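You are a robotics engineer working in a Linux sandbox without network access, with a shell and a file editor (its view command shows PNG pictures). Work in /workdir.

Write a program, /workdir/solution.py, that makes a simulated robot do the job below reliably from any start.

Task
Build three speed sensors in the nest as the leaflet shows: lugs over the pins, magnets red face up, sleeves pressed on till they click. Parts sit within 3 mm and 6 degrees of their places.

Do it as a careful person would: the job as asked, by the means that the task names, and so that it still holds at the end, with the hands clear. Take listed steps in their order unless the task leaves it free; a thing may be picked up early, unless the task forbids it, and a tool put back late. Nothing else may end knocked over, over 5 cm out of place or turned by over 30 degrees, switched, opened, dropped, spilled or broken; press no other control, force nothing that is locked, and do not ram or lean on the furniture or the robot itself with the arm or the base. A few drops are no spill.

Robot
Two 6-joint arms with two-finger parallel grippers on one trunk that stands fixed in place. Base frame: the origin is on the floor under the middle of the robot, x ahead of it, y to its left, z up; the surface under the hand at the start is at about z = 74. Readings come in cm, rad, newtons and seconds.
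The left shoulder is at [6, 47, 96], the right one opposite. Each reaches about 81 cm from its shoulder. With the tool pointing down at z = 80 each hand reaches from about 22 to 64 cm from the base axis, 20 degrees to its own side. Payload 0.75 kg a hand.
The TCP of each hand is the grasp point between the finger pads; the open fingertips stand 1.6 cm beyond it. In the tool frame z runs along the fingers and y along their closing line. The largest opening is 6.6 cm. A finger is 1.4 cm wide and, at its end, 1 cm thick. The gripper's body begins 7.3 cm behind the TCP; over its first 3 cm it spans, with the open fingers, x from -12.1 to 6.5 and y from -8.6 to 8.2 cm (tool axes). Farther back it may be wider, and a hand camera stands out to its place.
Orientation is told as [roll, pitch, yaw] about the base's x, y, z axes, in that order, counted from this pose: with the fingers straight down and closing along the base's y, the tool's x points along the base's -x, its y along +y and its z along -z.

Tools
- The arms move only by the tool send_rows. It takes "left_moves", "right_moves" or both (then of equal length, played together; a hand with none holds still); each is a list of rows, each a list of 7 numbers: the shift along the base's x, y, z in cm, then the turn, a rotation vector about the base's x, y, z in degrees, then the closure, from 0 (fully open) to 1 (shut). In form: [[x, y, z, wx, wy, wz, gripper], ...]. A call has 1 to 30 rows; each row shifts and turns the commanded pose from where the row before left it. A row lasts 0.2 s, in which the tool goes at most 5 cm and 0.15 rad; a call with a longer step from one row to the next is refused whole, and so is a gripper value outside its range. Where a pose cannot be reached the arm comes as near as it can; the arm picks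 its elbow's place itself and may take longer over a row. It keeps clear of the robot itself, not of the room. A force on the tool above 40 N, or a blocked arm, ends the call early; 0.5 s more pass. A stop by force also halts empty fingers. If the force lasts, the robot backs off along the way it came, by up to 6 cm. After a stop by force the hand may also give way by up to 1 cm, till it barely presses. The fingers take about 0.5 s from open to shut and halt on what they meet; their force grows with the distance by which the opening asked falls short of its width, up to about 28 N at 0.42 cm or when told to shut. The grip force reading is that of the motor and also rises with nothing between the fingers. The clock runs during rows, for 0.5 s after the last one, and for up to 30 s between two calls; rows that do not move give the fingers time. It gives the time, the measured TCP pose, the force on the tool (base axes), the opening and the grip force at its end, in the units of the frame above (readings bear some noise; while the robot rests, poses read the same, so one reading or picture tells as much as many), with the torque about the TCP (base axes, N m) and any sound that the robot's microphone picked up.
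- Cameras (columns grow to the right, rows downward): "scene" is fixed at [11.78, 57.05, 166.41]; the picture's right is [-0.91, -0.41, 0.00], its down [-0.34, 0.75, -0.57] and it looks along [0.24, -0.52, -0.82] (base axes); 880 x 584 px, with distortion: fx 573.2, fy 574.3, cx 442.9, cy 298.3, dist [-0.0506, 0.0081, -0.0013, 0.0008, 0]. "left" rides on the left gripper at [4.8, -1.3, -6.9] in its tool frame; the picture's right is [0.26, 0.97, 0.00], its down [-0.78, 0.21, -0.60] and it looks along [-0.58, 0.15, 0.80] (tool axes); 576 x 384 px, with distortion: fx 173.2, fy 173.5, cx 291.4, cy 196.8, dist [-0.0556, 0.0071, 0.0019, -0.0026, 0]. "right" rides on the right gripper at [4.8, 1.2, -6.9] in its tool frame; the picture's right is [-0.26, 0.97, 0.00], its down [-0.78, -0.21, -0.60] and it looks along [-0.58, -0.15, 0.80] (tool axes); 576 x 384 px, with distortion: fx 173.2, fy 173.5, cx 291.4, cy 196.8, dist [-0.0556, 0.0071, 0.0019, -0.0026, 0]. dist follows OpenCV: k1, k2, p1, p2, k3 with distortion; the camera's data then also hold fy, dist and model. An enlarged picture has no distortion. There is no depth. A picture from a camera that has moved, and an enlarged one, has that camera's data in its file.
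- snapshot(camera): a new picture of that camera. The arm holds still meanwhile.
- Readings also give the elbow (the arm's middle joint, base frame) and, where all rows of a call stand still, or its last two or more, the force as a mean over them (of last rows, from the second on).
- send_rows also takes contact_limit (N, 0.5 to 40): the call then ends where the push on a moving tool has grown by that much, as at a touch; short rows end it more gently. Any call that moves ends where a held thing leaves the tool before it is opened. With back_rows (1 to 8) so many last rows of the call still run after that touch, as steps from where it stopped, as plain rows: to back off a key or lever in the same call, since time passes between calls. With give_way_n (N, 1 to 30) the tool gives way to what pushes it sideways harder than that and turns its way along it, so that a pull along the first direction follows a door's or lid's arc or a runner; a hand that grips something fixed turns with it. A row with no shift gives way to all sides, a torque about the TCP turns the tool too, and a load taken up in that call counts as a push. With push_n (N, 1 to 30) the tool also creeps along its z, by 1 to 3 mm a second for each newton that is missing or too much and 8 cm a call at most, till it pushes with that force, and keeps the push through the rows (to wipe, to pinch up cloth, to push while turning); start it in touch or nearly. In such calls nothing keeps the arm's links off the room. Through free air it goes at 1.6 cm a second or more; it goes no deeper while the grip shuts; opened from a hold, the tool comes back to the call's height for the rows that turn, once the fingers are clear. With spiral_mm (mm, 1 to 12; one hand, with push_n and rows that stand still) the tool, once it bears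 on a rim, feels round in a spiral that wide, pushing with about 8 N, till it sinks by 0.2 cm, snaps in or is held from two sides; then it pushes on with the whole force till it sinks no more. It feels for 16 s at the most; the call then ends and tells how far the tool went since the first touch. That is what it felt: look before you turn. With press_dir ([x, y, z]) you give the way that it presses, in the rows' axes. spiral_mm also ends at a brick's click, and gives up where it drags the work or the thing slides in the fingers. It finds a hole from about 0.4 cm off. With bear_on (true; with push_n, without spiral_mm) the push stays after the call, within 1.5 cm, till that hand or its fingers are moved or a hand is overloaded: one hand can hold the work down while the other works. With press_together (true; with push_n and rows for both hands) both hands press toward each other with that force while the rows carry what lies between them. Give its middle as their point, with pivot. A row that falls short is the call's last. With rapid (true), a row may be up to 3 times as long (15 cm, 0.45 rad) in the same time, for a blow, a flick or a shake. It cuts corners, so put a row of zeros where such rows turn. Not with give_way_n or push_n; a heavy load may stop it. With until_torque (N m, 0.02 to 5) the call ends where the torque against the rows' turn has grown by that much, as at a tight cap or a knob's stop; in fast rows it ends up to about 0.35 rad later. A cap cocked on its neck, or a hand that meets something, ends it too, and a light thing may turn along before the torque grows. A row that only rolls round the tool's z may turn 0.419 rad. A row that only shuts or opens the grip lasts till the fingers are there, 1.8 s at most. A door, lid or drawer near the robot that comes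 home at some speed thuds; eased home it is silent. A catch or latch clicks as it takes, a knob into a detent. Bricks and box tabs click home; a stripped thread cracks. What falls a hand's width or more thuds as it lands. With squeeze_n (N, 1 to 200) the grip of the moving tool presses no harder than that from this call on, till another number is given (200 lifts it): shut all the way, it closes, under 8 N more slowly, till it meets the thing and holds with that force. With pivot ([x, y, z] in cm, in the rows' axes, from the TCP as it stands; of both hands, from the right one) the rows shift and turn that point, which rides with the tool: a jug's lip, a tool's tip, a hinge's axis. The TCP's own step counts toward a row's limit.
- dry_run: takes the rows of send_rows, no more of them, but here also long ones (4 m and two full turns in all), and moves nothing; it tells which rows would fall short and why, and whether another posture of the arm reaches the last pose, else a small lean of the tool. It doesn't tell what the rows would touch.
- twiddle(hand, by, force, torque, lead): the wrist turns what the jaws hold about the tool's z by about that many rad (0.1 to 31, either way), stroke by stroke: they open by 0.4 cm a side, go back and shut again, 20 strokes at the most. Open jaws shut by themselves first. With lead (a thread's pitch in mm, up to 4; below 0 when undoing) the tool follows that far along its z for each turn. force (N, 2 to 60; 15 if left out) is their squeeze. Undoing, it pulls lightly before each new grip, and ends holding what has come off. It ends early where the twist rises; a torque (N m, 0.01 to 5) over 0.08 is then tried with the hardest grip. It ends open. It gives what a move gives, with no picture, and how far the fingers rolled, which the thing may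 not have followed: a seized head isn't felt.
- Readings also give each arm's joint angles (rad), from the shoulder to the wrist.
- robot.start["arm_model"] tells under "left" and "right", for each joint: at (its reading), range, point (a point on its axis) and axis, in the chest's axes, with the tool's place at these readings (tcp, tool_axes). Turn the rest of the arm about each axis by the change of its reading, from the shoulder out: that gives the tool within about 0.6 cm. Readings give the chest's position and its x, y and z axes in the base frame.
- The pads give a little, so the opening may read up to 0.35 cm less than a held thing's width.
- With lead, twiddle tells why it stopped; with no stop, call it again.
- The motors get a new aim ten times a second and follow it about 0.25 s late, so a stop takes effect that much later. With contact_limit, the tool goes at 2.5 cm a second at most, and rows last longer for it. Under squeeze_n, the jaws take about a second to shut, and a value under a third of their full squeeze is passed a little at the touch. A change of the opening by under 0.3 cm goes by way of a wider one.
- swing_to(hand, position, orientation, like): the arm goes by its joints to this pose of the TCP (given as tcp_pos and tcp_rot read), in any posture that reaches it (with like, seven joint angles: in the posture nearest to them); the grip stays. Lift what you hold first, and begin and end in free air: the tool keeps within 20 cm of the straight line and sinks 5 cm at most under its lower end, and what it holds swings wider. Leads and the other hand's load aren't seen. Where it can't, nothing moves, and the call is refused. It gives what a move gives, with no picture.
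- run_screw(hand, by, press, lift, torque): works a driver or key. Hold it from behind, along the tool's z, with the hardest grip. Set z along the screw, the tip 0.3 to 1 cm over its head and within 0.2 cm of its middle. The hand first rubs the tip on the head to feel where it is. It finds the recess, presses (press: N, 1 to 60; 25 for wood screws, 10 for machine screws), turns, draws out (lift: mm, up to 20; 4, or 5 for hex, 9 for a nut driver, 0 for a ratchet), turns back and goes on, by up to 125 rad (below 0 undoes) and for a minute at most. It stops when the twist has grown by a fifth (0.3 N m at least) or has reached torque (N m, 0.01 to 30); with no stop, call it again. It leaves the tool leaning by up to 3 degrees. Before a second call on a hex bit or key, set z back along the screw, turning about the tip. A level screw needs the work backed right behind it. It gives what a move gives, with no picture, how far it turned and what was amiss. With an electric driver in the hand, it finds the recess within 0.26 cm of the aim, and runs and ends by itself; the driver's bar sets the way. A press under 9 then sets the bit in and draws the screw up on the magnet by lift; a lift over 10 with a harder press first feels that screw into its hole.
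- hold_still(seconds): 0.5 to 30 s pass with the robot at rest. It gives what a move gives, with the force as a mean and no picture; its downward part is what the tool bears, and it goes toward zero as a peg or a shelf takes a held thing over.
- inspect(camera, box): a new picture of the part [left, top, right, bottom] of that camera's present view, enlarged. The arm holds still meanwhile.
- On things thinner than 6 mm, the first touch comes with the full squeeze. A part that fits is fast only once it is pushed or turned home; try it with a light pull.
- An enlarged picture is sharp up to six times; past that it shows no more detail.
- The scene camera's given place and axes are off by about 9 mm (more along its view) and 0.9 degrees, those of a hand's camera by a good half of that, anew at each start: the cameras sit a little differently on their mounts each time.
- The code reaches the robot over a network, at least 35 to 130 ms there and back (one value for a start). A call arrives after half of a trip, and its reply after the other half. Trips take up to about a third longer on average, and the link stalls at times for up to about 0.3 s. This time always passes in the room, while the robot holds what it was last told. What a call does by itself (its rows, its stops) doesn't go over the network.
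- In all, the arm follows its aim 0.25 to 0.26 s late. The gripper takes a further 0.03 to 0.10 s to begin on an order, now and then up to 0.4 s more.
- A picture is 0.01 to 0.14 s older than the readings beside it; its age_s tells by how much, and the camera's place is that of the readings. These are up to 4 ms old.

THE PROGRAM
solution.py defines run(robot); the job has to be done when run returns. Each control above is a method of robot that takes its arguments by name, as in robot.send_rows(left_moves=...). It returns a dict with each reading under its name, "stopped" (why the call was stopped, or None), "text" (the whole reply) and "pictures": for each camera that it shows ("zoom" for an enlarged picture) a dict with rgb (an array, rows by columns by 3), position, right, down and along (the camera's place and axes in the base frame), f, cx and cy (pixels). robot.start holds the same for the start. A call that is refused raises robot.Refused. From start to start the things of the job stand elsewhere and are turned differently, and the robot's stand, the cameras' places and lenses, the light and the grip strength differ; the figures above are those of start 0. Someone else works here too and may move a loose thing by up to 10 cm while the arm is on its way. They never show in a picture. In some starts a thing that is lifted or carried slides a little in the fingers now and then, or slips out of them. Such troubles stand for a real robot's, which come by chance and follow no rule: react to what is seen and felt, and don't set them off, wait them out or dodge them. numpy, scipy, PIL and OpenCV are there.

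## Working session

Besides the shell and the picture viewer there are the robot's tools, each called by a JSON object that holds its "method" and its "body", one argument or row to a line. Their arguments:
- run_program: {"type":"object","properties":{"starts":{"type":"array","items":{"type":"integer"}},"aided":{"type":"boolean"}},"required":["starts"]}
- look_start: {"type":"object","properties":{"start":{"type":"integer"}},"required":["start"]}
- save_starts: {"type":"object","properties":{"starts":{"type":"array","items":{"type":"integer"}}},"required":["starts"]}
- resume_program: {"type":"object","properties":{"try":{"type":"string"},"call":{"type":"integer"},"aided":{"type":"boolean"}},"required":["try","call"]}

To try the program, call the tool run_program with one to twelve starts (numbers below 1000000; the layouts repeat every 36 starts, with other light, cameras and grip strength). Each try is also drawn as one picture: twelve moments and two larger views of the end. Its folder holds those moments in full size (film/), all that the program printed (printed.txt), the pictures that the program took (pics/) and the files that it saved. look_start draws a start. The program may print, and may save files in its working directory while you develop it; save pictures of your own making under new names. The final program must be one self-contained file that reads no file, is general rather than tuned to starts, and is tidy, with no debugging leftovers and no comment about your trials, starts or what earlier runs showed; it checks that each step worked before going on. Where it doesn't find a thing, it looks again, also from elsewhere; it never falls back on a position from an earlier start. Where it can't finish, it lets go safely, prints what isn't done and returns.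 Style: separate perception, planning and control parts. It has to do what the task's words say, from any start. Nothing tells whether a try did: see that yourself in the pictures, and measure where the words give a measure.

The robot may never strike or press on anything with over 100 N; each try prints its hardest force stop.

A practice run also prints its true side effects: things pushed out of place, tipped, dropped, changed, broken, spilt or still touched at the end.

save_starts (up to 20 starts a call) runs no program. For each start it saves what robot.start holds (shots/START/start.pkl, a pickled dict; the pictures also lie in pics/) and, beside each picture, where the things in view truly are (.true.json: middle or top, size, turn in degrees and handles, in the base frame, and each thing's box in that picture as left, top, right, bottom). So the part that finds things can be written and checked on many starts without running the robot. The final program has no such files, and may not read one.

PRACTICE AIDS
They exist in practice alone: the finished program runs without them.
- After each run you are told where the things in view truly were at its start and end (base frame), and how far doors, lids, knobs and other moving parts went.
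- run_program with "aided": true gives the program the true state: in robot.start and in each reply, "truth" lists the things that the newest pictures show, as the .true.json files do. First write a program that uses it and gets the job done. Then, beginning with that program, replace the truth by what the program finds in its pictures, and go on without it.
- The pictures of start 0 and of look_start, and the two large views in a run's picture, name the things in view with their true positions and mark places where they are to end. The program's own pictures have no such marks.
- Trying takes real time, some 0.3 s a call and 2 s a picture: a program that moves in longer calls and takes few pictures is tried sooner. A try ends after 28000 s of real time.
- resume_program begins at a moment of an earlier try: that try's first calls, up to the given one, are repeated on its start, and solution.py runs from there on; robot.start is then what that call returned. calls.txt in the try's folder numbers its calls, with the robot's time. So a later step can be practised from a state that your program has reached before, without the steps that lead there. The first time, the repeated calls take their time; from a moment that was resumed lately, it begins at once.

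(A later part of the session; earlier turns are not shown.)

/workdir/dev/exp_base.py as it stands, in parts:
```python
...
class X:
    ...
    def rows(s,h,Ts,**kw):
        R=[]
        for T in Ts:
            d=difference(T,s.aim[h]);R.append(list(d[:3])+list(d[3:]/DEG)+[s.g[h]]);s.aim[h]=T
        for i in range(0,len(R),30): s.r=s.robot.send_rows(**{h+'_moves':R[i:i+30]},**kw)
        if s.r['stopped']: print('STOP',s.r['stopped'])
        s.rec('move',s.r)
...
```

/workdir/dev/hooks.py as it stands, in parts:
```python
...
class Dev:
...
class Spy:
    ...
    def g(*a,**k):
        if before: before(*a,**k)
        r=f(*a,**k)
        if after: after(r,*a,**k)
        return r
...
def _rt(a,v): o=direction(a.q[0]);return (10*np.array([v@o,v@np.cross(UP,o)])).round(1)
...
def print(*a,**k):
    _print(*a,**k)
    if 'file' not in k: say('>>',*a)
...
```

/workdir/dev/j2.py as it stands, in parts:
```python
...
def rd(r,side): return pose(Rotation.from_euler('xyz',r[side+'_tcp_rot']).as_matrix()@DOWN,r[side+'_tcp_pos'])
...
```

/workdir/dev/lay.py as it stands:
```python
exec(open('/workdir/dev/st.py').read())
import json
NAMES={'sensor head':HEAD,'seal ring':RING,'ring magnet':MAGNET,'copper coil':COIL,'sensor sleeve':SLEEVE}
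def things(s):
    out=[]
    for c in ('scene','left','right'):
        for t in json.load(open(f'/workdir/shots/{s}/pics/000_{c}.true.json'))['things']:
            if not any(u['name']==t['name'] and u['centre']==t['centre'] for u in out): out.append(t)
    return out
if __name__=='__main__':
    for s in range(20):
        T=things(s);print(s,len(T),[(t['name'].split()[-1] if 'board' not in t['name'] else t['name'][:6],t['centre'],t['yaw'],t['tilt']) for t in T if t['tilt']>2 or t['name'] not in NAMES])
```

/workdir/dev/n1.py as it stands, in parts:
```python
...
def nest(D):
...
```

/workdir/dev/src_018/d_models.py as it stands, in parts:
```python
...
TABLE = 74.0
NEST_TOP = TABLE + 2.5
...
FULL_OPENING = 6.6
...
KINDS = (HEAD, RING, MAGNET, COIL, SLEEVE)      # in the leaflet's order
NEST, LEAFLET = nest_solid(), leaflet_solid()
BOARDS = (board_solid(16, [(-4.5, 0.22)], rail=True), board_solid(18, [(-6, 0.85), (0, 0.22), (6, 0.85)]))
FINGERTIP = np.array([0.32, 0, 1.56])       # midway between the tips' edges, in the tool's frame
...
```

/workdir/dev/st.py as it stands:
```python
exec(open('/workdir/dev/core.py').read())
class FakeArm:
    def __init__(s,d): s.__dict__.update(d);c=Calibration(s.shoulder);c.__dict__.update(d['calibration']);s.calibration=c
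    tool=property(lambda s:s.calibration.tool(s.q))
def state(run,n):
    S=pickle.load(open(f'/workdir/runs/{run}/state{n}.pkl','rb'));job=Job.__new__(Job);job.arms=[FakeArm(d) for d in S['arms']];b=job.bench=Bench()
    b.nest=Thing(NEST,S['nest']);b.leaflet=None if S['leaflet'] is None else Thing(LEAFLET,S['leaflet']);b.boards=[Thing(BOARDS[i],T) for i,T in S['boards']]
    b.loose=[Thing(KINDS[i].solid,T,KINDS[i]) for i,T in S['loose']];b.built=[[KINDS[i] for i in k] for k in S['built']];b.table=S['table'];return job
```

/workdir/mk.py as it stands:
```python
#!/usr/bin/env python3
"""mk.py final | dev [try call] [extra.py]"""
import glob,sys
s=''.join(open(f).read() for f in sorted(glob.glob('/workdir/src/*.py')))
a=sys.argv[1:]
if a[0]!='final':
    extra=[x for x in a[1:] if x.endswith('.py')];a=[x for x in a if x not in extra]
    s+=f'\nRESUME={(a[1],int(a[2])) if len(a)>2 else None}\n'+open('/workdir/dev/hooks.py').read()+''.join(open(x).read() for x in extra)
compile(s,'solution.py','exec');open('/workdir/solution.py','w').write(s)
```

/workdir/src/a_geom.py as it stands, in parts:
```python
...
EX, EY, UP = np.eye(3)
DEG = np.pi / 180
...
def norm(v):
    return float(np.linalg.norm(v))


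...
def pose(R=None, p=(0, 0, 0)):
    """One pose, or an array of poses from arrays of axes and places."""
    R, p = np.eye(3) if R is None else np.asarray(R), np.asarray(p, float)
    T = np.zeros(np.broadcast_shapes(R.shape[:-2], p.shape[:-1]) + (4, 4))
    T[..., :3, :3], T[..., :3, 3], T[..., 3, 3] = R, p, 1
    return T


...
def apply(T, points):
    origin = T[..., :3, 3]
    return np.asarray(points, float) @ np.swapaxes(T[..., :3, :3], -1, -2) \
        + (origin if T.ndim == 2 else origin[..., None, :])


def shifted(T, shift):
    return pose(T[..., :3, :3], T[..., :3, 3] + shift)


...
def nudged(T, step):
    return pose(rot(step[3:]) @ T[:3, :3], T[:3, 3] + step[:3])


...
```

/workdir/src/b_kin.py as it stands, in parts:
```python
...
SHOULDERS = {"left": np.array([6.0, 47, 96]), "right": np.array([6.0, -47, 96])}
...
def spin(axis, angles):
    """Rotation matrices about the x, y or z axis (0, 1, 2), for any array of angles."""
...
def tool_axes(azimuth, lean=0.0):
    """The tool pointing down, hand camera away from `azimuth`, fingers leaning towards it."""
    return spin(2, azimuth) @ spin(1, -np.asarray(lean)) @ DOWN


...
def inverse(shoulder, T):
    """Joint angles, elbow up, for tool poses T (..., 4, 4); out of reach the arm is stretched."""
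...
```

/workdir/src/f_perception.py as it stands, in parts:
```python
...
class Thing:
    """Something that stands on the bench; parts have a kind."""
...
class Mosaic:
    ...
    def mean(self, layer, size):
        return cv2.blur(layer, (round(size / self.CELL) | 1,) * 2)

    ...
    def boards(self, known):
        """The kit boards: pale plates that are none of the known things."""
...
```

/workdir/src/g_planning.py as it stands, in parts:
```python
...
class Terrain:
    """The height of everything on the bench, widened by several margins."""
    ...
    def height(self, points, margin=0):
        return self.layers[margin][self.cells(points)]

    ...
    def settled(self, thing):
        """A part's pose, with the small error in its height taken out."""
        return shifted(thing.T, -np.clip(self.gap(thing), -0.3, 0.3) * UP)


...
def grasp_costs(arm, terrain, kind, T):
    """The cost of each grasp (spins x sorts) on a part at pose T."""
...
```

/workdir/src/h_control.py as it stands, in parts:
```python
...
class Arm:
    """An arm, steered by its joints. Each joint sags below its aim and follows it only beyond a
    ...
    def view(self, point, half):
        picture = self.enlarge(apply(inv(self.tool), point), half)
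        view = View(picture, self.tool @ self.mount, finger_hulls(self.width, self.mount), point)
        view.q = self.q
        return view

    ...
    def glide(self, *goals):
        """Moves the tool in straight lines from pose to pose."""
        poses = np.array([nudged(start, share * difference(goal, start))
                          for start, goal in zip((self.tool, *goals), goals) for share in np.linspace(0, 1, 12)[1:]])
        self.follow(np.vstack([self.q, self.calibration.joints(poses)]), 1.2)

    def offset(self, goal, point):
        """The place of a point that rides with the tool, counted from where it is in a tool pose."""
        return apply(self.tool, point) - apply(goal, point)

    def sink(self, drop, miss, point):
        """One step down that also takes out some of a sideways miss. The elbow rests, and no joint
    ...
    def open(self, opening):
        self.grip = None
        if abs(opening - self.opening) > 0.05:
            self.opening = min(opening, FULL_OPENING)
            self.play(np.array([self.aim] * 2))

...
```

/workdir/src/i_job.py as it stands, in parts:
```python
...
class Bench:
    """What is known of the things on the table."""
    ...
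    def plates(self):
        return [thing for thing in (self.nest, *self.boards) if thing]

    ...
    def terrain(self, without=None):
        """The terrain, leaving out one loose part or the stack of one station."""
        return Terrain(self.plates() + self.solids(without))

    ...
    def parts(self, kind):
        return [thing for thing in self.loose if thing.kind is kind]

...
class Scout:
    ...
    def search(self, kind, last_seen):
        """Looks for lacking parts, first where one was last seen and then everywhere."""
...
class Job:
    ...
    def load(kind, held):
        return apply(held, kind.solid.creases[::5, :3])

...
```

```bash
cd /workdir && export OMP_NUM_THREADS=1; cat > dev/q3.py <<'E'
src=open('/workdir/dev/lay.py').read().split("if __name__")[0];exec(src)
import sys
arms=state('022_start0',sorted(int(f[5:-4]) for f in os.listdir('/workdir/runs/022_start0') if f.startswith('state'))[0]).arms
def layout(s,rng=None,jit=0):
    T=things(s);b=Bench();bd=[t for t in T if 'board' in t['name']][0];x,y,_=bd['centre'];head=bd['name'].startswith('head')
    nx=min((41.3,46.3,51.3),key=lambda v:abs(v-x-1.8));ny=min((2,-3,-8),key=lambda v:abs(v-(y-27.5 if head else y+27.5)))
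    b.nest=Thing(NEST,pose(None,[nx,ny,NEST_TOP]));b.leaflet=Thing(LEAFLET,pose(None,[nx+20,ny+3,TABLE]))
    b.boards=[Thing(BOARDS[0],pose(None,[nx-1.8,ny+27.5,TABLE])),Thing(BOARDS[1],pose(None,[nx-1.8,ny-27.5,TABLE]))]
    b.boards[0 if head else 1].T=pose(spin(2,(bd['yaw']+90)*DEG),[x,y,TABLE]);plates=Terrain(b.plates()+[b.leaflet])
    for t in T:
        k=NAMES.get(t['name'])
        if k and t['tilt']<3:
            for _ in range(50):
                c=np.array(t['centre'])+(rng.uniform(-jit,jit,3)*[1,1,0] if jit else 0)
                R=spin(2,(t['yaw']+90)*DEG);th=Thing(k.solid,pose(R,c-R@k.solid.middle),k)
                if not jit: break
                P=apply(th.T,k.solid.surface);h=plates.height(P,1)
                if np.ptp(h)<.05 and all(norm((o.middle-c)[:2])>3.2 for o in b.loose): th.T=shifted(th.T,(h.max()-P[:,2].min())*UP);break
            else: continue
            b.loose.append(th)
    return b
import os
if __name__=='__main__':
    rng=np.random.default_rng(0);N=bad=0
    for s in range(20):
        b=layout(s,rng,float(sys.argv[1]));out=[]
        allp=list(b.loose)
        for ki,k in enumerate(KINDS):
            b.loose=[t for t in allp if KINDS.index(t.kind)>=ki]
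            for p in b.parts(k):
                b.built=[list(KINDS[:ki+(i>0)]) for i in (1,0,1)];ter=b.terrain(p);T=ter.settled(p)
                c=min(grasp_costs(a,ter,k,T).min() for a in arms);N+=1
                if c>4.5:
                    b.built=[[],[],[]];ter=b.terrain(p);c0=min(grasp_costs(a,ter,k,T).min() for a in arms);bad+=c>99
                    out.append(f'{k.name} {(p.middle-b.nest.T[:3,3])[:2].round(1)} {c:.1f}/{c0:.1f}')
        print(s,b.nest.T[:2,3],*out,sep=' | ')
    print(N,bad)
E
sed -i '1a import os' dev/q3.py; (python3 dev/q3.py 0 > /tmp/a0 &  python3 dev/q3.py 5 > /tmp/a5; wait); cat /tmp/a0 /tmp/a5 | sed 's/  */ /g'
```

```text
0 | [41.3 2. ]
1 | [41.3 -8. ]
2 | [46.3 -3. ] | ring [10.1 3.6] inf/3.2
3 | [46.3 -3. ]
4 | [46.3 -8. ]
5 | [41.3 2. ] | ring [ 24. -17.9] inf/inf
6 | [46.3 2. ] | ring [ 17.3 -10.2] inf/inf
7 | [46.3 -3. ]
8 | [46.3 -8. ]
9 | [51.3 -3. ] | sleeve [7.9 0.4] inf/1.1
10 | [41.3 -8. ]
11 | [41.3 2. ]
12 | [46.3 -3. ]
13 | [51.3 -3. ]
14 | [46.3 -8. ]
15 | [51.3 -8. ]
16 | [46.3 -8. ]
17 | [46.3 2. ] | magnet [19. 22.3] inf/inf
18 | [46.3 -3. ]
19 | [41.3 -8. ]
281 5
0 | [41.3 2. ]
1 | [41.3 -8. ]
2 | [46.3 -3. ] | ring [13.2 4.2] inf/3.4
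3 | [46.3 -3. ]
4 | [46.3 -8. ]
5 | [41.3 2. ] | ring [ 28.4 -20.9] inf/inf
6 | [46.3 2. ] | ring [14.2 -5.7] inf/inf
7 | [46.3 -3. ]
8 | [46.3 -8. ]
9 | [51.3 -3. ] | sleeve [9.5 2.3] inf/3.6
10 | [41.3 -8. ]
11 | [41.3 2. ]
12 | [46.3 -3. ]
13 | [51.3 -3. ] | magnet [13.3 5.1] inf/inf
14 | [46.3 -8. ]
15 | [51.3 -8. ] | magnet [ 7.2 11.5] inf/inf
16 | [46.3 -8. ]
17 | [46.3 2. ]
18 | [46.3 -3. ]
19 | [41.3 -8. ]
281 6
```

```bash
cd /workdir && cat > dev/ins.py <<'E'
import re,sys,glob
for f in sorted(glob.glob(f'/workdir/runs/{sys.argv[1]}_*/log.txt')):
    L=[re.sub(r' +',' ',l).replace('[ ','[').replace(' ]',']') for l in open(f)];cur=None;print(f.split('/')[3])
    for l in L:
        m=re.search(r'MOVE (\w+).* to (\d)',l)
        if m:
            if cur and cur[1]: print('  ',cur[0],*cur[1])
            cur=[m[1][:4]+m[2]+'@'+l[1:].split()[0],[]];on=False;n=0
        if not cur: continue
        if 'grasp' in l: g=re.search(r'grasp (\w).*lean (\S+)',l);gr=g[1]+g[2]
        if ' stop (' in l: on='True' in l;n=0
        if on:
            if 'lined' in l: rt=re.search(r'rt (\[.*?\])',l)[1];n+=1
            if 'lowered' in l:
                if n: cur[1].append(f'{gr} L{n}{rt}');n=0
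                cur[1].append('%.2f'%(float(re.search(r'left (\S+)',l)[1])-.15))
            if 'bear' in l: cur[1].append('b')
            if 'snap' in l or 'click' in l: cur[1].append('SNAP')
            m=re.search(r'held \w+ e(\S+).*moved (\[.*?\]) (\[.*?\])',l)
            if m and cur[1]: cur[1].append('held'+m[3])
        m=re.search(r'gauge \d (\S+)',l)
        if m: cur[1].append('G'+m[1])
    if cur and cur[1]: print('  ',cur[0],*cur[1])
E
python3 dev/ins.py 022
```

```text
022_start0
   head2@168 l7 L1[-0.7 -0.2] -0.02 G-0.0
   head1@208 l7 L1[-0.7 -0.2] 0.01 G-0.05
   head0@249 l23 L4[-1.8 0.2] 0.32 b -0.04 G-0.06
   ring2@307 l-0 L3[-0.2 0.] -0.02 G0.01
   ring0@358 r-0 L1[0.4 -0.2] -0.06 G0.02
   ring1@397 r-23 L2[0. -0.8] 0.08 G-0.01
   magn2@441 l-0 L1[-0.8 0.5] -0.02 G0.02
   magn1@483 l7 L1[-0.5 0.] -0.07 G0.03
   magn0@523 r-15 L1[-0.2 -0.] 2.70 b 1.93 b held[-24.95 -25.84 0.05] G0.0
   coil0@562 r-8 L1[0.6 0.] 1.85 b held[-3.05 -1.41 0.01] held[-0.35 0.01 -0.] r-8 L3[0.5 0.5] 1.82 b -0.05 G-0.02
   coil2@630 l15 L2[-0.1 0.4] -0.01 G-0.01
   coil1@675 r-30 L1[0.7 0.7] 1.89 b -0.07 GNone G-0.0
   coil1@730 l7 L1[0.4 -0.2] 0.10 G-0.04
   slee0@767 r-0 L1[0.4 0.4] 2.92 b held[-2.45 2.33 0.01] held[0. -0.03 0.] r-0 L4[0.2 0.1] 2.93 b held[-1.18 1.29 -0.01] held[0.72 -0.73 -0.] r-0 L1[0.1 0.3] 2.90 b held[-0.04 0.04 -0.] held[0. -0.03 -0.] r-0 L1[-0.8 0.3] 0.04 SNAP b G-0.04
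   slee1@877 r15 L3[-0.3 0.2] 3.07 b 2.89 b held[-0.07 -0.04 -0.] held[-0.03 0.01 0.] r15 L2[-0.3 0.4] 3.07 b 2.93 b held[-0.85 0.59 -0.01] held[-0. 0.02 0.] r15 L4[0. -0.2] 2.92 b held[-0.01 -0.04 0.] held[-0.04 0.02 0.] r15 L2[-0.6 -0.5] 0.64 SNAP b -0.02 G-0.02
   slee2@1002 r30 L2[0.5 0.] 1.32 b 0.59 b held[2. -0.77 -0.01] b b G0.09 SNAP r30 L1[0.9 -0.5] 0.00 G-0.06 G-0.05 G-0.04 G-0.05
022_start1
   head0@181 r7 L3[-0.2 -0.1] -0.01 G0.04
   head2@237 l15 L4[1.6 -0.5] -0.03 G-0.02
   head1@295 l30 L1[-0.4 0.5] 1.24 b 0.10 b -0.05 G0.03
   ring1@344 r0 L1[-0.4 -0.4] -0.07 G0.01
   ring0@380 r-7 L1[0.5 0.1] -0.05 G0.0
   ring2@417 r22 L3[-0.3 -0.4] -0.06 G-0.02
   magn0@464 r15 L1[-0.7 -0.4] -0.14 G-0.03
   magn2@508 l15 L1[0. -0.2] 0.00 G0.04
   magn1@548 l30 L2[-0.9 -0.1] 1.36 b 0.26 b -0.02 G-0.02
   coil0@613 r-0 L1[0.6 0.] -0.05 G-0.04
   coil1@653 r-0 L1[-0.6 -0.] -0.06 G-0.04
   coil2@690 r15 L1[-0. -0.2] -0.06 G-0.02
   slee1@730 r-0 L1[-0.3 0.2] 0.43 b SNAP -0.08 G-0.05
   slee2@773 r30 L1[-0.2 -0.3] 0.55 b SNAP -0.03 G-0.05
   slee0@820 r43 L1[0.6 -0.1] 0.07 SNAP b G-0.05 G-0.04 G-0.04 G-0.04
022_start12
   head2@168 l7 L1[0.6 0.] -0.04 G-0.02
   head1@207 l22 L1[0.3 0.1] 1.26 b 0.25 b 0.00 G0.0
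   head0@283 r0 L2[-0.7 0.4] 1.17 b 0.00 G-0.08
   ring0@329 r0 L1[0.6 -0.] -0.06 G0.02
   ring2@366 r30 L2[-0.8 0.3] 1.38 b 0.82 b held[14.83 -16.08 -0.15] G0.86 r30 L1[0.8 -0.3] 0.89 b 0.46 b G0.87 r30 L2[0.8 0.5] 0.46 b G0.9
   ring1@458 r15 L3[-0.2 0.8] 1.15 b -0.02 G0.03
   ring2@515 GNone
022_start15
   head2@184 l30 L1[0. 0.3] -0.05 G0.0
   head0@252 r15 L1[-0.3 0.] -0.04 G-0.01
   head1@322 r15 L2[0.4 0.3] 0.27 b G0.01
   ring0@363 r0 L1[0.8 0.5] 1.37 b 0.73 b 0.55 b 0.27 b G0.45 r0 L1[-1.3 -0.2] -0.05 G-0.02
   ring1@428 r15 L4[-0.7 0.] 0.38 b 0.01 G0.02
   ring2@481 r22 L1[-0.7 0.3] -0.01 G0.02
   magn2@525 l30 L1[0.3 0.1] -0.06 G-0.04
   magn1@576 l45 L2[-0.4 0.3] 0.82 b -0.03 G0.03
022_start2
   head0@265 r15 L2[-0. 0.2] 0.49 b held[0.19 -0.03 -0.19] G-0.0
   head2@311 l23 L1[-0.8 -0.1] 0.02 G-0.04
   head1@350 l23 L1[-0.2 0.1] 1.53 b 0.83 b 0.52 b 0.33 b held[0.19 -0.83 0.6] G0.0
   ring0@393 r-0 L2[-0.1 -0.] -0.03 G0.03
   ring1@436 r15 L2[0.1 -0.1] -0.02 G0.0
022_start4
   head0@170 r22 L4[-1. 0.6] 1.23 b 0.26 b -0.11 G-0.04
   head2@224 l22 L2[-0.5 -0.] -0.05 G-0.06
022_start5
   head2@179 l-0 L1[-0.5 0.3] 0.00 G-0.04
   head1@217 l7 L3[-0.1 -0.] 0.01 G-0.03
   head0@301 r0 L3[-0.9 0.2] 0.03 G0.07
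   ring0@350 r0 L1[-0.7 0.1] 1.40 b 0.80 b held[12.76 -13.86 0.09] G0.73 r0 L1[-0.8 -0.1] -0.05 G-0.0
   ring2@412 l37 L1[-0.3 -0.] 0.01 G0.04
   ring1@453 r-30 L2[0.4 -0.2] 0.10 b G-0.01
   magn2@530 l0 L1[0.3 -0.3] -0.05 G0.03
   magn1@572 l7 L1[0. 0.1] 0.82 b -0.06 G-0.03
   magn0@612 l22 L1[0.2 -0.2] 0.02 G-0.04
   coil2@653 l0 L1[-1. -0.2] -0.06 G-0.04
   coil0@691 r8 L1[-0.5 0.3] 0.03 G-0.02
   coil1@729 r15 L1[0.3 -0.1] 0.76 b -0.01 G-0.05
   slee0@769 r0 L2[0.2 0.3] 0.56 b 0.06 SNAP b G-0.05
   slee2@817 SNAP l15 L3[-0.6 0.] -0.03 G-0.04
   slee1@870 r15 L1[0.7 0.] 2.32 b 1.50 b held[-0.02 -0.06 0.] b b G0.07 SNAP r15 L1[-0.9 0.1] -0.05 G-0.01 G-0.03 G-0.01 G-0.02
022_start6
   head2@168 l-0 L1[-0.1 -0.2] 1.25 b -0.02 G0.01
   head1@207 l15 L1[0.1 0.5] 0.02 G-0.03
   head0@243 r8 L1[0.2 0.1] -0.02 G0.02
   ring0@293 r8 L1[-0.1 0.2] -0.01 G0.02
   ring1@330 r22 L2[0.6 -0.2] -0.05 G-0.02
   ring2@373 r45 L3[-0.7 0.2] -0.06 G0.02
   magn2@420 l0 L3[0.3 0.1] 1.20 b -0.03 G-0.03
   magn1@471 l15 L1[0.1 -0.3] -0.08 G0.03
   magn0@511 l30 L1[-0.2 -0.1] 1.49 b 0.57 b 0.24 b 0.00 G0.02
   coil0@558 r8 L4[0.2 0.5] -0.03 G-0.01
   coil2@614 l15 L2[-0.2 0.8] -0.09 G-0.01
   coil1@656 r23 L1[-0.4 -0.1] 1.45 b 0.32 b 0.02 G0.0
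   slee0@706 r7 L2[-0.3 -0.1] 0.11 SNAP b G-0.04
   slee1@765 r23 L4[-0.5 0.3] 1.31 b 0.56 b held[0.98 -0.99 0.] b SNAP b G-0.04
   slee2@825 r38 L2[-0.7 -0.4] 0.05 SNAP b G-0.04 G-0.04 G-0.08 G-0.06
```

```bash
cd /workdir && cat dev/h1.py dev/core.py; ./lg 022_start0 767 877 'recheck\|STATE\|lined\|bear' 170
```

```text
exec(open('/workdir/dev/core.py').read())
KN={k.name:k for k in KINDS}
class Run:
    def __init__(s,run):
        s.run=run;s.V,s.F,s.S=pickle.load(open(f'/workdir/runs/{run}/log.pkl','rb'));s.P=[p for p in sorted(glob.glob(f'/workdir/runs/{run}/pics/*_zoom.png'),key=lambda p:int(p.split('/')[-1].split('_')[0]))]
        s.by={v['n']:v for v in s.V}
    def view(s,n):
        d=s.by[n];v=View(dict(rgb=np.array(Image.open(s.P[n-1]).convert('RGB'))*d['gains'],f=d['f'],cx=d['c'][0],cy=d['c'][1]),d['T'],d['fingers'],d['target']);v.d=d;return v
if __name__=='__main__':
    ims=[]
    for run in sys.argv[2:]:
        R=Run(run);seen=None
        for i,f in enumerate(R.F):
            if f['tag']=='held' and f['solid']==sys.argv[1] and (seen is None or f['call']>seen+12):
                seen=f['call'];v=R.view(f['views'][0]);ims.append(draw(v,KN[f['solid']].solid,f['T'],1,300,f"{run[9:]} #{i} e{f['edges']:.2f} {(difference(f['T'],f['T0'])[3:]/DEG).round()}"))
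    sheet(ims[:15],5)
import pickle,json,glob,time,sys
from PIL import Image
for f in sorted(glob.glob('/workdir/src/*.py')): exec(compile(open(f).read(),f,'exec'))
np.set_printoptions(precision=3,suppress=True,linewidth=170)
def sheet(ims,cols,out='/tmp/m.png'):
    h=max(i.shape[0] for i in ims);w=max(i.shape[1] for i in ims)
    W=np.zeros((h*((len(ims)+cols-1)//cols),w*cols,3),np.uint8)
    for k,i in enumerate(ims): W[k//cols*h:k//cols*h+i.shape[0],k%cols*w:k%cols*w+i.shape[1]]=i
    Image.fromarray(W).save(out)
def draw(v,solid,T,k=1,crop=None,text=None,im=None,col=(255,255,0)):
    if im is None: im=cv2.resize((255*(v.image.clip(0,255)/255.)**.7).astype(np.uint8),None,fx=k,fy=k,interpolation=cv2.INTER_CUBIC)
    L=v.local(apply(T,solid.edges(apply(inv(T),v.eye))[:,:3]))
    for u in v.pixels(L[v.sees(L)]): cv2.circle(im,tuple(np.round(((u+.5)*k-.5)*16).astype(int)),14,col,-1,cv2.LINE_AA,4)
    if crop:
        c=v.pixels(v.local(apply(T,solid.middle)))*k;im=cv2.getRectSubPix(im,(crop,crop),tuple(map(float,c)))
    if text: cv2.putText(im,text,(3,14),0,.45,(255,0,255),1)
    return im
SH={'left':np.array([6,47.,96]),'right':np.array([6,-47.,96])}
def campose(p):
    u,_,v=np.linalg.svd(np.array([p['right'],p['down'],p['along']]).T);return pose(u@v,p['position'])
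def load2(run,want=lambda t:True):
    log=pickle.load(open(f'/workdir/runs/{run}/log.pkl','rb'));o=[];n=2;F=sorted(glob.glob(f'/workdir/runs/{run}/pics/*.png'));st=log[0][2]
    M={h:inv(pose(Rotation.from_euler('xyz',st[h+'_tcp_rot']).as_matrix()@DOWN,st[h+'_tcp_pos']))@campose(st['pictures'][h]) for h in SH}
    for k,c,d in log:
        if k in('move','start'): last=d;continue
        n+=1
        if k.startswith('zoom') and want(d['tag']):
            p=d['pictures']['zoom'];h=k[5:];v=View(dict(p,rgb=np.array(Image.open(F[n]).convert('RGB'))),campose(p));v.hand=h;v.width=last[h+'_width'];v.tag=d['tag']
            v.q=inverse(SH[h],v.T@inv(M[h]));v.M=M[h];o.append(v)
    return o
767 #120 fit_station head e0.82 c0.62 n149 moved [0.04 0.04 -0.04] [-0.01 -0.08 0.22]
767 #121 top coil e0.74 c0.94 n185 moved [0. 0.03 -0.04] [0.04 -0.16 -0.]
767 gauge 1 -0.04
767 MOVE sleeve [27.35 -22.08 75.76] tilt 0.0 yaw 0 to 0 stops 1
767 grasp right cost 0.0 d 2.46 lean -0 az 45 q [0.86 0.36 2.18 0. 0.6 0.08]
770 #122 confirm sleeve e0.84 c1.00 n197 moved [-0.01 0.01 0.01] [-0.01 0.13 -0.]
770 grasp right cost 0.0 d 2.46 lean -0 az 45 q [0.86 0.36 2.18 0. 0.6 0.08]
774 #124 confirm sleeve e0.85 c1.00 n380 moved [-0.01 0.01 0.] [0. 0.15 -0.]
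787 closed 2.34 23.9
789 #125 held sleeve e0.83 c1.00 n173 moved [0.02 0.03 0.02] [0.11 -0.08 -0.]
789 stop ('[41.84 -5.54 78.2] tilt 0.0 yaw -0', True)
791 #126 fit_station head e0.72 c0.92 n163 moved [-0.06 0.01 -0.07] [0.06 0.02 -0.07]
792 #127 held sleeve e0.84 c1.00 n173 moved [-0. -0. -0.] [-0.01 0.01 -0.]
800 lowered: left 3.07 rt [2. -0.6] turn [-0. 0.3 -0.] Fz 8.7 [0.4 0.4] [2.6 -0.5] z81.07
802 #128 held sleeve e0.84 c1.00 n177 moved [-0.05 -0.06 0.03] [-2.45 2.33 0.01]
803 stop ('[41.84 -5.54 78.2] tilt 0.0 yaw -0', True)
805 #129 fit_station head e0.75 c0.89 n158 moved [-0.06 -0.02 -0.07] [0.06 0.03 -0.07]
806 #130 held sleeve e0.84 c1.00 n177 moved [0. -0. -0.] [0. -0.03 0.]
832 lowered: left 3.08 rt [3.3 -0.] turn [-0.1 -0.1 -0.3] Fz 9.8 [0.2 0.1] z81.08 z81.07
834 #131 held sleeve e0.86 c1.00 n176 moved [-0.03 -0.03 0.01] [-1.18 1.29 -0.01]
835 stop ('[41.84 -5.54 78.2] tilt 0.0 yaw -0', True)
837 #132 fit_station head e0.75 c0.85 n158 moved [-0.05 -0.02 -0.05] [0.06 0.03 0.08]
838 #133 held sleeve e0.84 c1.00 n178 moved [0.02 0.02 -0.26] [0.72 -0.73 -0.]
846 lowered: left 3.05 rt [0.7 -0.] turn [-0.4 0.3 -0.4] Fz 9.2 [0.1 0.3] z81.06 z81.05
848 #134 held sleeve e0.81 c1.00 n178 moved [-0. -0. 0.] [-0.04 0.04 -0.]
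849 stop ('[41.84 -5.54 78.2] tilt 0.0 yaw -0', True)
851 #135 fit_station head e0.76 c0.91 n159 moved [-0.04 0.03 -0.06] [0.04 0.02 0.11]
852 #136 held sleeve e0.84 c1.00 n178 moved [0. -0. -0.] [0. -0.03 -0.]
870 lowered: left 0.19 rt [0.1 -0.3] turn [-1.1 0.8 -0.2] Fz 4.2 [-0.8 0.3] z81.13 z80.88 z80.42 z79.98 z79.86 z79.54 z79.29 z79.01 z78.56 z78.37 z78.22
871 !! None ['heard: snap']
877 #137 fit_station head e0.93 c0.70 n105 moved [-0.01 0.06 -0.] [0.01 0.05 0.3]
877 #138 top sleeve e0.89 c1.00 n188 moved [0.05 0.02 -0.04] [0.05 -0.06 -0.]
877 gauge 0 -0.04
877 MOVE sleeve [38.27 -12.94 75.76] tilt 0.0 yaw -0 to 1 stops 1
877 grasp right cost 0.3 d 2.46 lean 15 az 45 q [0.82 0.56 1.82 -0.02 0.5 0.04]
```

```bash
cd /workdir && cat dev/j8.py; python3 dev/j8.py 022_start0 "[(792,801),(823,833),(838,847)]"
```

```text
exec(open('/workdir/dev/j2.py').read().split("if __name__")[0])
def steps(run,a,b):
    S=pickle.load(open(f'/workdir/runs/{run}/log.pkl','rb'))[2];last=None
    for n,kw,r in S:
        if last and a<=n<=b:
            side='left' if 'left_moves' in kw else 'right';rows=np.array(kw[side+'_moves']);sh=SHOULDERS[side]
            T0=rd(last,side);q0=inverse(sh,T0);T1=rd(r,side);q1=inverse(sh,T1);C=T0
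            for row in rows: C=nudged(C,np.r_[row[:3],row[3:6]*DEG])
            da=inverse(sh,C)-q0;o=direction(q0[0]);tip=lambda q:apply(forward(sh,q),FINGERTIP)
            Jr=np.array([(tip(q0+1e-4*e)-tip(q0))@o/1e-4 for e in np.eye(6)]);d=tip(q1)-tip(q0)
            print(n,len(rows),'aim',(da*1e3)[[1,2,3,4]].round(1),'got',((q1-q0)*1e3)[[1,2,3,4]].round(1),'r,z',(10*np.array([d@o,d[2]])).round(1),'Fz',r[side+'_wrist_force'][2],*(['Jr',(Jr[1:5]/100).round(2)] if n==a else []))
        last=r
if __name__=='__main__':
    for a,b in eval(sys.argv[2]): steps(sys.argv[1],a,b);print()
793 7 aim [-5.9 15.4  7.3 -3. ] got [-5.8 -1.8  5.   0.3] r,z [1.1 3.7] Fz 4.6
794 2 aim [ 8.  -0.2  0.  -3.6] got [10.8  4.8  0.4 -5.6] r,z [-1.4 -7.3] Fz 0.7
795 2 aim [ 6.2 -0.3 -0.  -6.4] got [ 5.4 -0.8  0.3  1.4] r,z [-0.7 -2.7] Fz 0.8
796 2 aim [ 6.7 -0.3 -0.  -8.7] got [ 6.1  1.4  0.  -7.5] r,z [ 0.5 -3.8] Fz 1.8
797 2 aim [ 6.5 -0.3 -0.  -7.6] got [ 7.1 -3.  -0.2 -9.1] r,z [ 1.9 -3.1] Fz 3.1
798 2 aim [ 5.8 -0.2 -0.  -2.6] got [  2.7   1.5  -0.4 -13.2] r,z [ 2.1 -2. ] Fz 4.3
799 2 aim [ 6.  -0.2 -0.   0.1] got [ 3.3 -0.3  0.1  2.1] r,z [-0.8 -1.7] Fz 5.5
800 2 aim [ 5.6 -0.1 -0.  -3.5] got [-0.4  1.1 -0.1 -2.7] r,z [ 0.3 -0.1] Fz 8.7
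801 9 aim [-3.6  3.8 -0.9 -9.2] got [ 2.2 -1.5 -0.3 -8.6] r,z [ 2.  -0.8] Fz 6.1

823 2 aim [ 5.  -0.2 -0.  -0.5] got [ 0.7  1.2 -0.1 -4.9] r,z [ 0.6 -0.7] Fz 4.7 Jr [-0.12 -0.3   0.   -0.22]
824 2 aim [ 4.3 -0.1 -0.   0. ] got [11.1  0.6 -1.4  5.3] r,z [-2.7 -6.3] Fz 0.2
825 8 aim [-26.   -3.4  -7.6  25.2] got [-32.4  -9.4  -4.3  25.8] r,z [ 1.1 20.3] Fz 4.3
826 2 aim [ 6.9 -0.1 -0.  -3.6] got [14.3  0.5 -3.4  1.3] r,z [-2.1 -8. ] Fz 0.1
827 2 aim [ 6.7 -0.3 -0.  -9.1] got [ 2.8  2.4  2.  -7.3] r,z [ 0.5 -2.2] Fz 1.8
828 2 aim [ 8.  -0.3 -0.  -8.6] got [11.5 -3.3 -2.  -6.1] r,z [ 0.9 -5.3] Fz 3.5
829 2 aim [ 6.  -0.3 -0.  -5.6] got [ 4.9  0.9  2.  -8.9] r,z [ 1.  -2.9] Fz 2.8
830 2 aim [ 5.9 -0.2 -0.  -3. ] got [ 6.7 -0.8  0.1 -4.9] r,z [ 0.4 -3.4] Fz 2.8
831 2 aim [ 5.8 -0.3 -0.  -3.5] got [-0.1  0.6 -0.4 -8.6] r,z [ 1.7 -0.1] Fz 8.2
832 2 aim [ 5.7 -0.1 -0.  -3.6] got [ 0.   0.4 -0.2 -4.4] r,z [ 0.8 -0.1] Fz 9.8
833 9 aim [-4.1  5.6 -0.3 -4.7] got [ 0.7  0.1 -2.5 -1.8] r,z [ 0.3 -0.4] Fz 8.5

839 7 aim [ 53.6 -41.8   1.1  51.5] got [  1.2 -27.3   0.2  44.9] r,z [-1.8  7. ] Fz 4.2
840 2 aim [ 7.9 -0.2 -0.1 -6.9] got [ 6.6 -0.6 -1.1 -4. ] r,z [ 0.3 -3.4] Fz 3.2
841 2 aim [ 8.4 -0.1 -0.1 -6.6] got [ 9.4  0.1  1.3 -4.5] r,z [-0.1 -5.1] Fz 3.9
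842 2 aim [ 7.8 -0.1 -0.  -7. ] got [ 9.9 -1.2  0.1 -6.7] r,z [ 0.6 -5. ] Fz 3.2
843 2 aim [ 6.3 -0.2 -0.  -4.9] got [ 6.2 -0.1  0.  -6.1] r,z [ 0.6 -3.3] Fz 2.9
844 2 aim [ 5.8 -0.1 -0.  -3.4] got [ 5.   3.1 -1.9 -5. ] r,z [-0.5 -3.6] Fz 0.6
845 2 aim [ 5.7 -0.2 -0.  -3.5] got [ 2.3 -4.   0.1  3.7] r,z [ 0.1 -0.1] Fz 2.6
846 2 aim [ 5.6 -0.  -0.  -3.6] got [-0.3  0.6 -0.3 -5.4] r,z [ 1. -0.] Fz 9.2
847 9 aim [-1.9  1.2  0.1  6.6] got [ 0.2  0.2 -0.2  1.5] r,z [-0.4 -0.2] Fz 6.5
```

```bash
cd /workdir && cat dev/x6.py; sed -n 1,30p dev/j2.py; cat dev/x6a.py | head -30; head -c 1500 runs/021_start0/log.txt
```

```text
def sink2(self,drop,miss,point,V):
    tool,waist,place=self.tool,self.q[0],apply(self.tool,point)
    outward,side=direction(waist),direction(waist+np.pi/2)
    wrist=apply(tool,-HAND*UP);gain=0.45+0.4*ramp(abs(miss@outward),0.08,0.2) if V==0 else .55
    goal=turned(tool,gain*(miss@outward)/(wrist-place)[2]*side,wrist)
    q0=self.calibration.joints(tool);plain=self.calibration.joints(shifted(tool,-drop*UP))-q0
    way=self.calibration.joints(shifted(goal,((place-apply(goal,point))[2]-drop)*UP))-q0
    lead=self.lead
    if V in(1,3): way=np.where((way*plain<0)&(np.abs(plain)>.002),0,way)
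    if V==0: self.lead=self.in_band(lead+8*way,self.q)
    if V==3: self.lead=np.where(way*lead<0,.6*self.in_band(lead+8*way,self.q)+.4*lead,lead)*(np.abs(way)>.0015)+lead*(np.abs(way)<=.0015)
    aims=self.aim+self.lead-lead+np.outer([0.7,1],way)
    need=-(miss@side)/((place-self.shoulder)@outward)*(abs(miss@side)>0.03)
    aims[:,0]=waist+np.array([np.sign(need)*self.FRICTION[0,0]+1.6*need,need])
    self.play(self.eased(aims));self.aim[0]+=0.4*(self.q[0]-waist-need)
def run(robot):
    Dev.log=open('log.txt','w');out=[];rng=np.random.default_rng(int(robot.start['left_tcp_pos'][0]*100))
    arm=Arm(robot,'right');other=Arm(robot,'left')
    other.glide(pose(tool_axes(0.0),[31,30,102]))
    for k in range(16):
        place,az,lean=[([46,-8,85],.7,0),([38,-30,85],.7,0),([44,-2,85],-.3,.45),([44,-6,85],.9,.25)][k%4]
        for V in rng.permutation(4):
            T=pose(tool_axes(az,lean),place+rng.normal(0,.1,3));tr=[]
            arm.glide(shifted(T,5*UP),shifted(T,2.25*UP))
            for j in range(5):
                o=arm.offset(T,FINGERTIP);tr.append(np.r_[_rt(arm,o),o[2]]);sink2(arm,.45,np.clip(o,-.3,.3),FINGERTIP,V)
            o=arm.offset(T,FINGERTIP);out.append((k%4,V,np.array(tr+[np.r_[_rt(arm,o),o[2]]])))
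    pickle.dump(out,open('x6.pkl','wb'))
exec(open('/workdir/dev/core.py').read())
def rd(r,side): return pose(Rotation.from_euler('xyz',r[side+'_tcp_rot']).as_matrix()@DOWN,r[side+'_tcp_pos'])
def series(run,side,S=None):
    n0=int(run.split('start')[1]);st=pickle.load(open(f'/workdir/shots/{n0}/start.pkl','rb'))
    if S is None: S=pickle.load(open(f'/workdir/runs/{run}/log.pkl','rb'))[2]
    sh=SHOULDERS[side];cmd=rd(st,side);out=[];q0=inverse(sh,cmd)
    for n,kw,r in S:
        rows=kw.get(side+'_moves')
        if rows is None: continue
        C=[cmd]
        for row in rows:
            cmd=nudged(cmd,np.r_[row[:3],np.array(row[3:6])*DEG]);C.append(cmd)
        if r['stopped']: break
        T=rd(r,side);q=inverse(sh,T);J=jac(sh,q)
        out.append(dict(n=n,C=np.array(C),q=q,q0=q0,T=T,tau=J.T@np.r_[np.array(r[side+'_wrist_force'])/100,r[side+'_moment']],F=r[side+'_wrist_force'],r=r));q0=q
    return out
def jac(sh,q):
    P=forward(sh,q+1e-5*np.eye(7,6,-1));return (difference(P[1:],P[0])/1e-5).T
def fit(D,side,show=True):
    sh=SHOULDERS[side];C=np.array([d['C'][-1] for d in D]);q=np.array([d['q'] for d in D]);L=joint_loads(sh,q)
    A=[inverse(sh,d['C']) for d in D];last=np.array([a[-1]-a[max(len(a)-4,0)] for a in A]);dq=q-np.array([d['q0'] for d in D])
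    ok=(np.abs(dq)>.02)&(np.sign(last)==np.sign(dq))&(np.abs(last)>.004)&np.array([len(a)>4 for a in A])[:,None];s=np.sign(dq)
    def res(x):
        aim=inverse(sh,pose(C[:,:3,:3]@rot(x[3:6]),C[:,:3,3]+x[:3]))
        return q-aim-x[6:12]*L+s*(x[12:18]+x[18:24]*(np.abs(L)-1))
    x=least_squares(lambda x:np.r_[res(x)[ok]/.004,x[:3]/3,x[3:6]/.05,x[6:18]/.05,x[18:]/.01],np.zeros(24),loss='soft_l1').x
    R=res(x)
    if show:
        print(side,len(D),'delta',x[:3].round(2),(x[3:6]*1e3).round(1),'sag',(x[6:12]*1e3).round(1),'dead',(x[12:18]*1e3).round(1),'dl',(x[18:]*1e3).round(1))
        print('   n',ok.sum(0),'res',np.array([1.48*np.median(np.abs(R[ok[:,j],j])) for j in range(6)])*1e3,np.array([R[ok[:,j],j].std() for j in range(6)])*1e3)
import pickle,glob,sys,numpy as np
np.set_printoptions(precision=2,suppress=True)
O=sum([pickle.load(open(f,'rb')) for f in glob.glob(f'/workdir/runs/{sys.argv[1]}_*/x6.pkl')],[])
rms=lambda a,ax=None:np.sqrt((a**2).mean(ax))
for V in sorted({o[1] for o in O}):
    A=np.array([o[2] for o in O if o[1]==V]);P=np.array([o[0] for o in O if o[1]==V])
    print(V,len(A),'r rms by step',rms(A[:,:,0],0),'late by posture',np.array([rms(A[P==p,3:,0]) for p in range(4)]),'mean',A[:,3:,0].mean().round(2),'t',rms(A[:,3:,1]).round(2),'dz',np.diff(A[:,:,2]).mean(0))
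```

```bash
cd /workdir && export OMP_NUM_THREADS=1; python3 dev/x6a.py 021; cat > dev/j13.py <<'E'
exec(open('/workdir/dev/j2.py').read().split("if __name__")[0])
def table(run):
    S=pickle.load(open(f'/workdir/runs/{run}/log.pkl','rb'))[2];last=None;out=[];k=0
    for n,kw,r in S:
        side='left' if 'left_moves' in kw else 'right';rows=np.array(kw[side+'_moves']);sh=SHOULDERS[side]
        k=k+1 if len(rows)==2 and abs(rows[0,2])>.1 else 0
        if last and k:
            T0=rd(last,side);q0=inverse(sh,T0);T1=rd(r,side);q1=inverse(sh,T1);C=T0
            for row in rows: C=nudged(C,np.r_[row[:3],row[3:6]*DEG])
            da=inverse(sh,C)-q0
            if abs(T1[2,3]-T0[2,3]-rows[:,2].sum())<.4 and r[side+'_wrist_force'][2]<6.5: out.append(np.r_[k,da*1e3,(q1-q0)*1e3,r['clock']-last['clock'],rows[0,6],r['clock'],side=='left',T0[2,3]])
        last=r
    return np.array(out)
if __name__=='__main__':
  for run in sys.argv[1:]:
    A=table(run)
    for nm,m in (('all',A[:,0]>=2),('k2',A[:,0]==2),('k>3',A[:,0]>3),('open',(A[:,0]>=2)&(A[:,14]<.9)),('shut',(A[:,0]>=2)&(A[:,14]>.9))):
        if m.sum()>5: print(run,nm,m.sum(),'res sd',(A[m,7:13]-A[m,1:7]).std(0).round(1),'mean',(A[m,7:13]-A[m,1:7]).mean(0).round(1),'dt',np.percentile(A[m,13],[10,50,90]).round(2))
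E
python3 dev/j13.py 021_start0 021_start12 022_start0 022_start12
```

```text
0 48 r rms by step [0.57 0.54 0.53 0.5  0.52 0.4 ] late by posture [0.47 0.49 0.49 0.46] mean -0.04 t 0.3 dz [-0.46 -0.44 -0.44 -0.43 -0.46]
1 48 r rms by step [0.65 0.7  0.48 0.45 0.46 0.42] late by posture [0.49 0.38 0.47 0.43] mean -0.05 t 0.36 dz [-0.48 -0.42 -0.44 -0.45 -0.46]
2 48 r rms by step [0.65 0.67 0.48 0.47 0.35 0.54] late by posture [0.46 0.34 0.51 0.51] mean -0.01 t 0.31 dz [-0.48 -0.44 -0.44 -0.44 -0.45]
3 48 r rms by step [0.68 0.54 0.55 0.5  0.43 0.47] late by posture [0.44 0.38 0.54 0.51] mean -0.01 t 0.36 dz [-0.46 -0.45 -0.45 -0.45 -0.44]Traceback (most recent call last):
  File "/workdir/dev/j13.py", line 16, in <module>
    A=table(run)
  File "/workdir/dev/j13.py", line 3, in table
    S=pickle.load(open(f'/workdir/runs/{run}/log.pkl','rb'))[2];last=None;out=[];k=0
                  ~~~~^^^^^^^^^^^^^^^^^^^^^^^^^^^^^^^^^^^^^
FileNotFoundError: [Errno 2] No such file or directory: '/workdir/runs/021_start0/log.pkl'
```

```bash
cd /workdir && export OMP_NUM_THREADS=1; python3 dev/j13.py 022_start0 022_start12 022_start5; ls runs/019_start0 runs/020_start0 runs/021_start0; sed -n 1,12p runs/021_start0/calls.txt | cut -c1-200;  sed -n 795,799p runs/022_start0/calls.txt | cut -c1-300
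```

```text
022_start0 all 341 res sd [0.7 2.7 2.4 1.6 4.4 1.8] mean [ 0.  -0.5  0.6 -0.  -0.3 -0.1] dt [1.  1.  1.1]
022_start0 k2 65 res sd [0.7 3.  3.  1.9 5.1 2.3] mean [ 0.2 -0.9  1.3  0.  -0.9  0. ] dt [1.  1.  1.1]
022_start0 k>3 212 res sd [0.6 2.6 2.2 1.5 4.1 1.7] mean [ 0.  -0.5  0.5 -0.1 -0.4 -0.1] dt [1.  1.  1.1]
022_start0 open 69 res sd [0.7 2.3 2.  2.2 4.6 2.7] mean [ 0.1 -0.   0.7 -0.3 -0.1  0.2] dt [1.  1.  1.1]
022_start0 shut 272 res sd [0.6 2.8 2.5 1.4 4.4 1.5] mean [ 0.  -0.6  0.6  0.  -0.3 -0.2] dt [1.  1.  1.1]
022_start12 all 128 res sd [0.9 2.9 2.9 1.9 5.2 2.6] mean [-0.1 -0.5  0.4  0.2 -0.4 -0.4] dt [0.9 1.  1. ]
022_start12 k2 29 res sd [1.2 2.6 2.  2.8 5.1 3.7] mean [-0.1 -0.1  1.   0.3  1.5 -1. ] dt [0.9 1.  1. ]
022_start12 k>3 73 res sd [0.7 2.8 2.9 1.7 4.5 2.2] mean [-0.  -0.9  0.5 -0.  -1.3  0.1] dt [0.9 1.  1. ]
022_start12 open 53 res sd [0.9 3.1 3.1 1.9 4.9 2.7] mean [-0.1 -0.4  0.1  0.  -0.6 -0.3] dt [0.9 1.  1. ]
022_start12 shut 75 res sd [0.8 2.7 2.6 2.  5.4 2.6] mean [-0.1 -0.5  0.6  0.4 -0.3 -0.4] dt [0.9 1.  1. ]
022_start5 all 281 res sd [0.7 2.4 2.4 2.  4.1 2.5] mean [ 0.  -0.5  0.7  0.  -0.3 -0.1] dt [1.  1.1 1.1]
022_start5 k2 51 res sd [0.7 2.5 3.1 2.8 4.1 2.7] mean [-0.1 -0.3  1.1 -0.2  0.  -0. ] dt [1.  1.1 1.1]
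022_start5 k>3 181 res sd [0.7 2.4 2.1 1.8 3.7 2.4] mean [ 0.  -0.5  0.6  0.1 -0.5 -0.1] dt [1.  1.1 1.1]
022_start5 open 85 res sd [0.9 1.9 2.3 3.  4.7 3.3] mean [-0.  -0.2  0.5  0.  -0.1 -0.2] dt [1.  1.1 1.1]
022_start5 shut 196 res sd [0.7 2.6 2.5 1.4 3.8 2. ] mean [ 0.  -0.6  0.8  0.  -0.3 -0.1] dt [1.  1.1 1.1]
runs/019_start0:
calls.txt
film.png
log.txt
printed.txt
solution.py
x4.pkl

runs/020_start0:
calls.txt
film.png
log.txt
printed.txt
solution.py
x5.pkl

runs/021_start0:
calls.txt
film.png
log.txt
printed.txt
solution.py
x6.pkl
1 5.3 s send_rows
2 11.3 s send_rows
3 12.3 s send_rows
4 13.4 s send_rows
5 14.4 s send_rows
6 15.4 s send_rows
7 16.4 s send_rows
8 19.1 s send_rows
9 20.1 s send_rows
10 21.1 s send_rows
11 22.1 s send_rows
12 23.2 s send_rows
795 1288.2 s send_rows
796 1289.2 s send_rows
797 1290.2 s send_rows
798 1291.2 s send_rows
799 1292.2 s send_rows
```

```bash
cd /workdir && cat > dev/x7.py <<'E'

def run(robot):
    Dev.log=open('log.txt','w');robot=Spy(robot);out=[]
    arm=Arm(robot,'right');other=Arm(robot,'left')
    other.glide(pose(tool_axes(0.0),[31,30,102]))
    def trial(name,place,az=.7,lean=0,pre=None,n=3):
        for k in range(n):
            T=pose(tool_axes(az,lean),place);arm.glide(shifted(T,7*UP))
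            if pre: pre()
            a=Dev.calls;arm.glide(shifted(T,5*UP),shifted(T,2.7*UP));Q=[arm.q];O=[]
            for j in range(6):
                o=arm.offset(T,FINGERTIP);arm.sink(.45,np.clip(o,-.3,.3),FINGERTIP);Q.append(arm.q);O.append(_rt(arm,arm.offset(T,FINGERTIP)))
            out.append((name,np.array(Q),np.array(O)))
        arm.glide(shifted(T,9*UP))
        Z=[o for o in out if o[0]==name];print(name,'r,t rms',np.sqrt((np.array([o[2] for o in Z])**2).mean((0,1))),'dq sd',1e3*np.array([np.diff(o[1],axis=0)[1:] for o in Z]).std((0,1)))
    trial('high',[46,-8,85]);trial('low nest',[44,-2,80])
    trial('low free',[45,-15,77]);trial('high again',[46,-8,85])
    arm.open(3.);trial('narrow',[46,-8,85]);trial('narrow low',[44,-2,80]);arm.open(FULL_OPENING)
    trial('picture',[46,-8,85],pre=lambda:arm.view(np.array([44,-2,77.]),4));trial('high last',[46,-8,85])
    pickle.dump(out,open('x7.pkl','wb'));pickle.dump((Dev.views,Dev.fits,Dev.steps),open('log.pkl','wb'))
E
./mk.py dev dev/x7.py
```

```text
(no output)
```

{"method": "run_program", "body": {
  "starts": [0]
}}

```text
start 0: the program ran to its end; ended at 293 s after 206 calls; force stops 0; side effects: none; picture: runs/023_start0/film.png
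truly, at the start (base frame, cm): sensor head middle [56.1, 39.6, 77.2], turned 117.0 degrees; seal ring middle [57.5, -6.5, 74.4], turned -167.0 degrees; ring magnet middle [47.3, 41.6, 74.4], turned -155.0 degrees; copper coil middle [27.1, -39.4, 74.8], turned 85.0 degrees; sensor head middle [55.7, 15.2, 77.2], turned 30.0 degrees; seal ring middle [30.2, -13.0, 74.4], turned -173.0 degrees; ring magnet middle [48.5, -5.2, 74.4], turned 179.0 degrees; copper coil middle [52.8, 7.5, 74.8], turned -8.0 degrees; sensor head middle [27.9, 39.0, 77.2], turned 88.0 degrees; seal ring middle [29.7, -1.5, 74.4], turned 157.0 degrees; ring magnet middle [32.6, 27.5, 75.2], turned 139.0 degrees; copper coil middle [55.1, -1.3, 74.8], turned -89.0 degrees; sensor sleeve middle [26.8, -22.1, 75.8], turned 98.0 degrees; sensor sleeve middle [37.8, -12.9, 75.8], turned -88.0 degrees; sensor sleeve middle [50.0, -9.7, 75.8], turned -36.0 degrees; coil kit board middle [39.5, -25.5, 74.6], turned -90.0 degrees
truly, at the end (base frame, cm): sensor head middle [56.1, 39.6, 77.2], turned 117.0 degrees; seal ring middle [57.5, -6.5, 74.4], turned -167.0 degrees; ring magnet middle [47.3, 41.6, 74.4], turned -155.0 degrees; copper coil middle [27.1, -39.4, 74.8], turned 85.0 degrees; sensor head middle [55.7, 15.2, 77.2], turned 30.0 degrees; seal ring middle [30.2, -13.0, 74.4], turned -173.0 degrees; ring magnet middle [48.5, -5.2, 74.4], turned 179.0 degrees; copper coil middle [52.8, 7.5, 74.8], turned -8.0 degrees; sensor head middle [27.9, 39.0, 77.2], turned 88.0 degrees; seal ring middle [29.7, -1.5, 74.4], turned 157.0 degrees; ring magnet middle [32.6, 27.5, 75.2], turned 139.0 degrees; copper coil middle [55.1, -1.3, 74.8], turned -89.0 degrees; sensor sleeve middle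 [26.8, -22.1, 75.8], turned 98.0 degrees; sensor sleeve middle [37.8, -12.9, 75.8], turned -88.0 degrees; sensor sleeve middle [50.0, -9.7, 75.8], turned -36.0 degrees; coil kit board middle [39.5, -25.5, 74.6], turned -90.0 degrees
high r,t rms [1.2  0.48] dq sd [0.83 2.44 4.71 0.82 3.84 3.13]
low nest r,t rms [1.46 0.57] dq sd [ 0.84  6.09 10.4   1.25  9.5   1.52]
low free r,t rms [1.14 0.42] dq sd [0.94 2.34 1.19 0.89 4.51 2.05]
high again r,t rms [1.26 0.31] dq sd [0.42 2.74 3.74 0.69 5.21 0.64]
narrow r,t rms [1.41 0.4 ] dq sd [0.51 4.56 3.9  0.74 6.74 1.47]
narrow low r,t rms [1.22 0.52] dq sd [0.78 5.92 5.96 0.71 7.98 1.54]
picture r,t rms [0.97 0.44] dq sd [0.64 3.15 2.55 0.85 5.07 1.87]
high last r,t rms [1.35 0.27] dq sd [0.58 3.7  2.86 1.   5.44 0.85]
```

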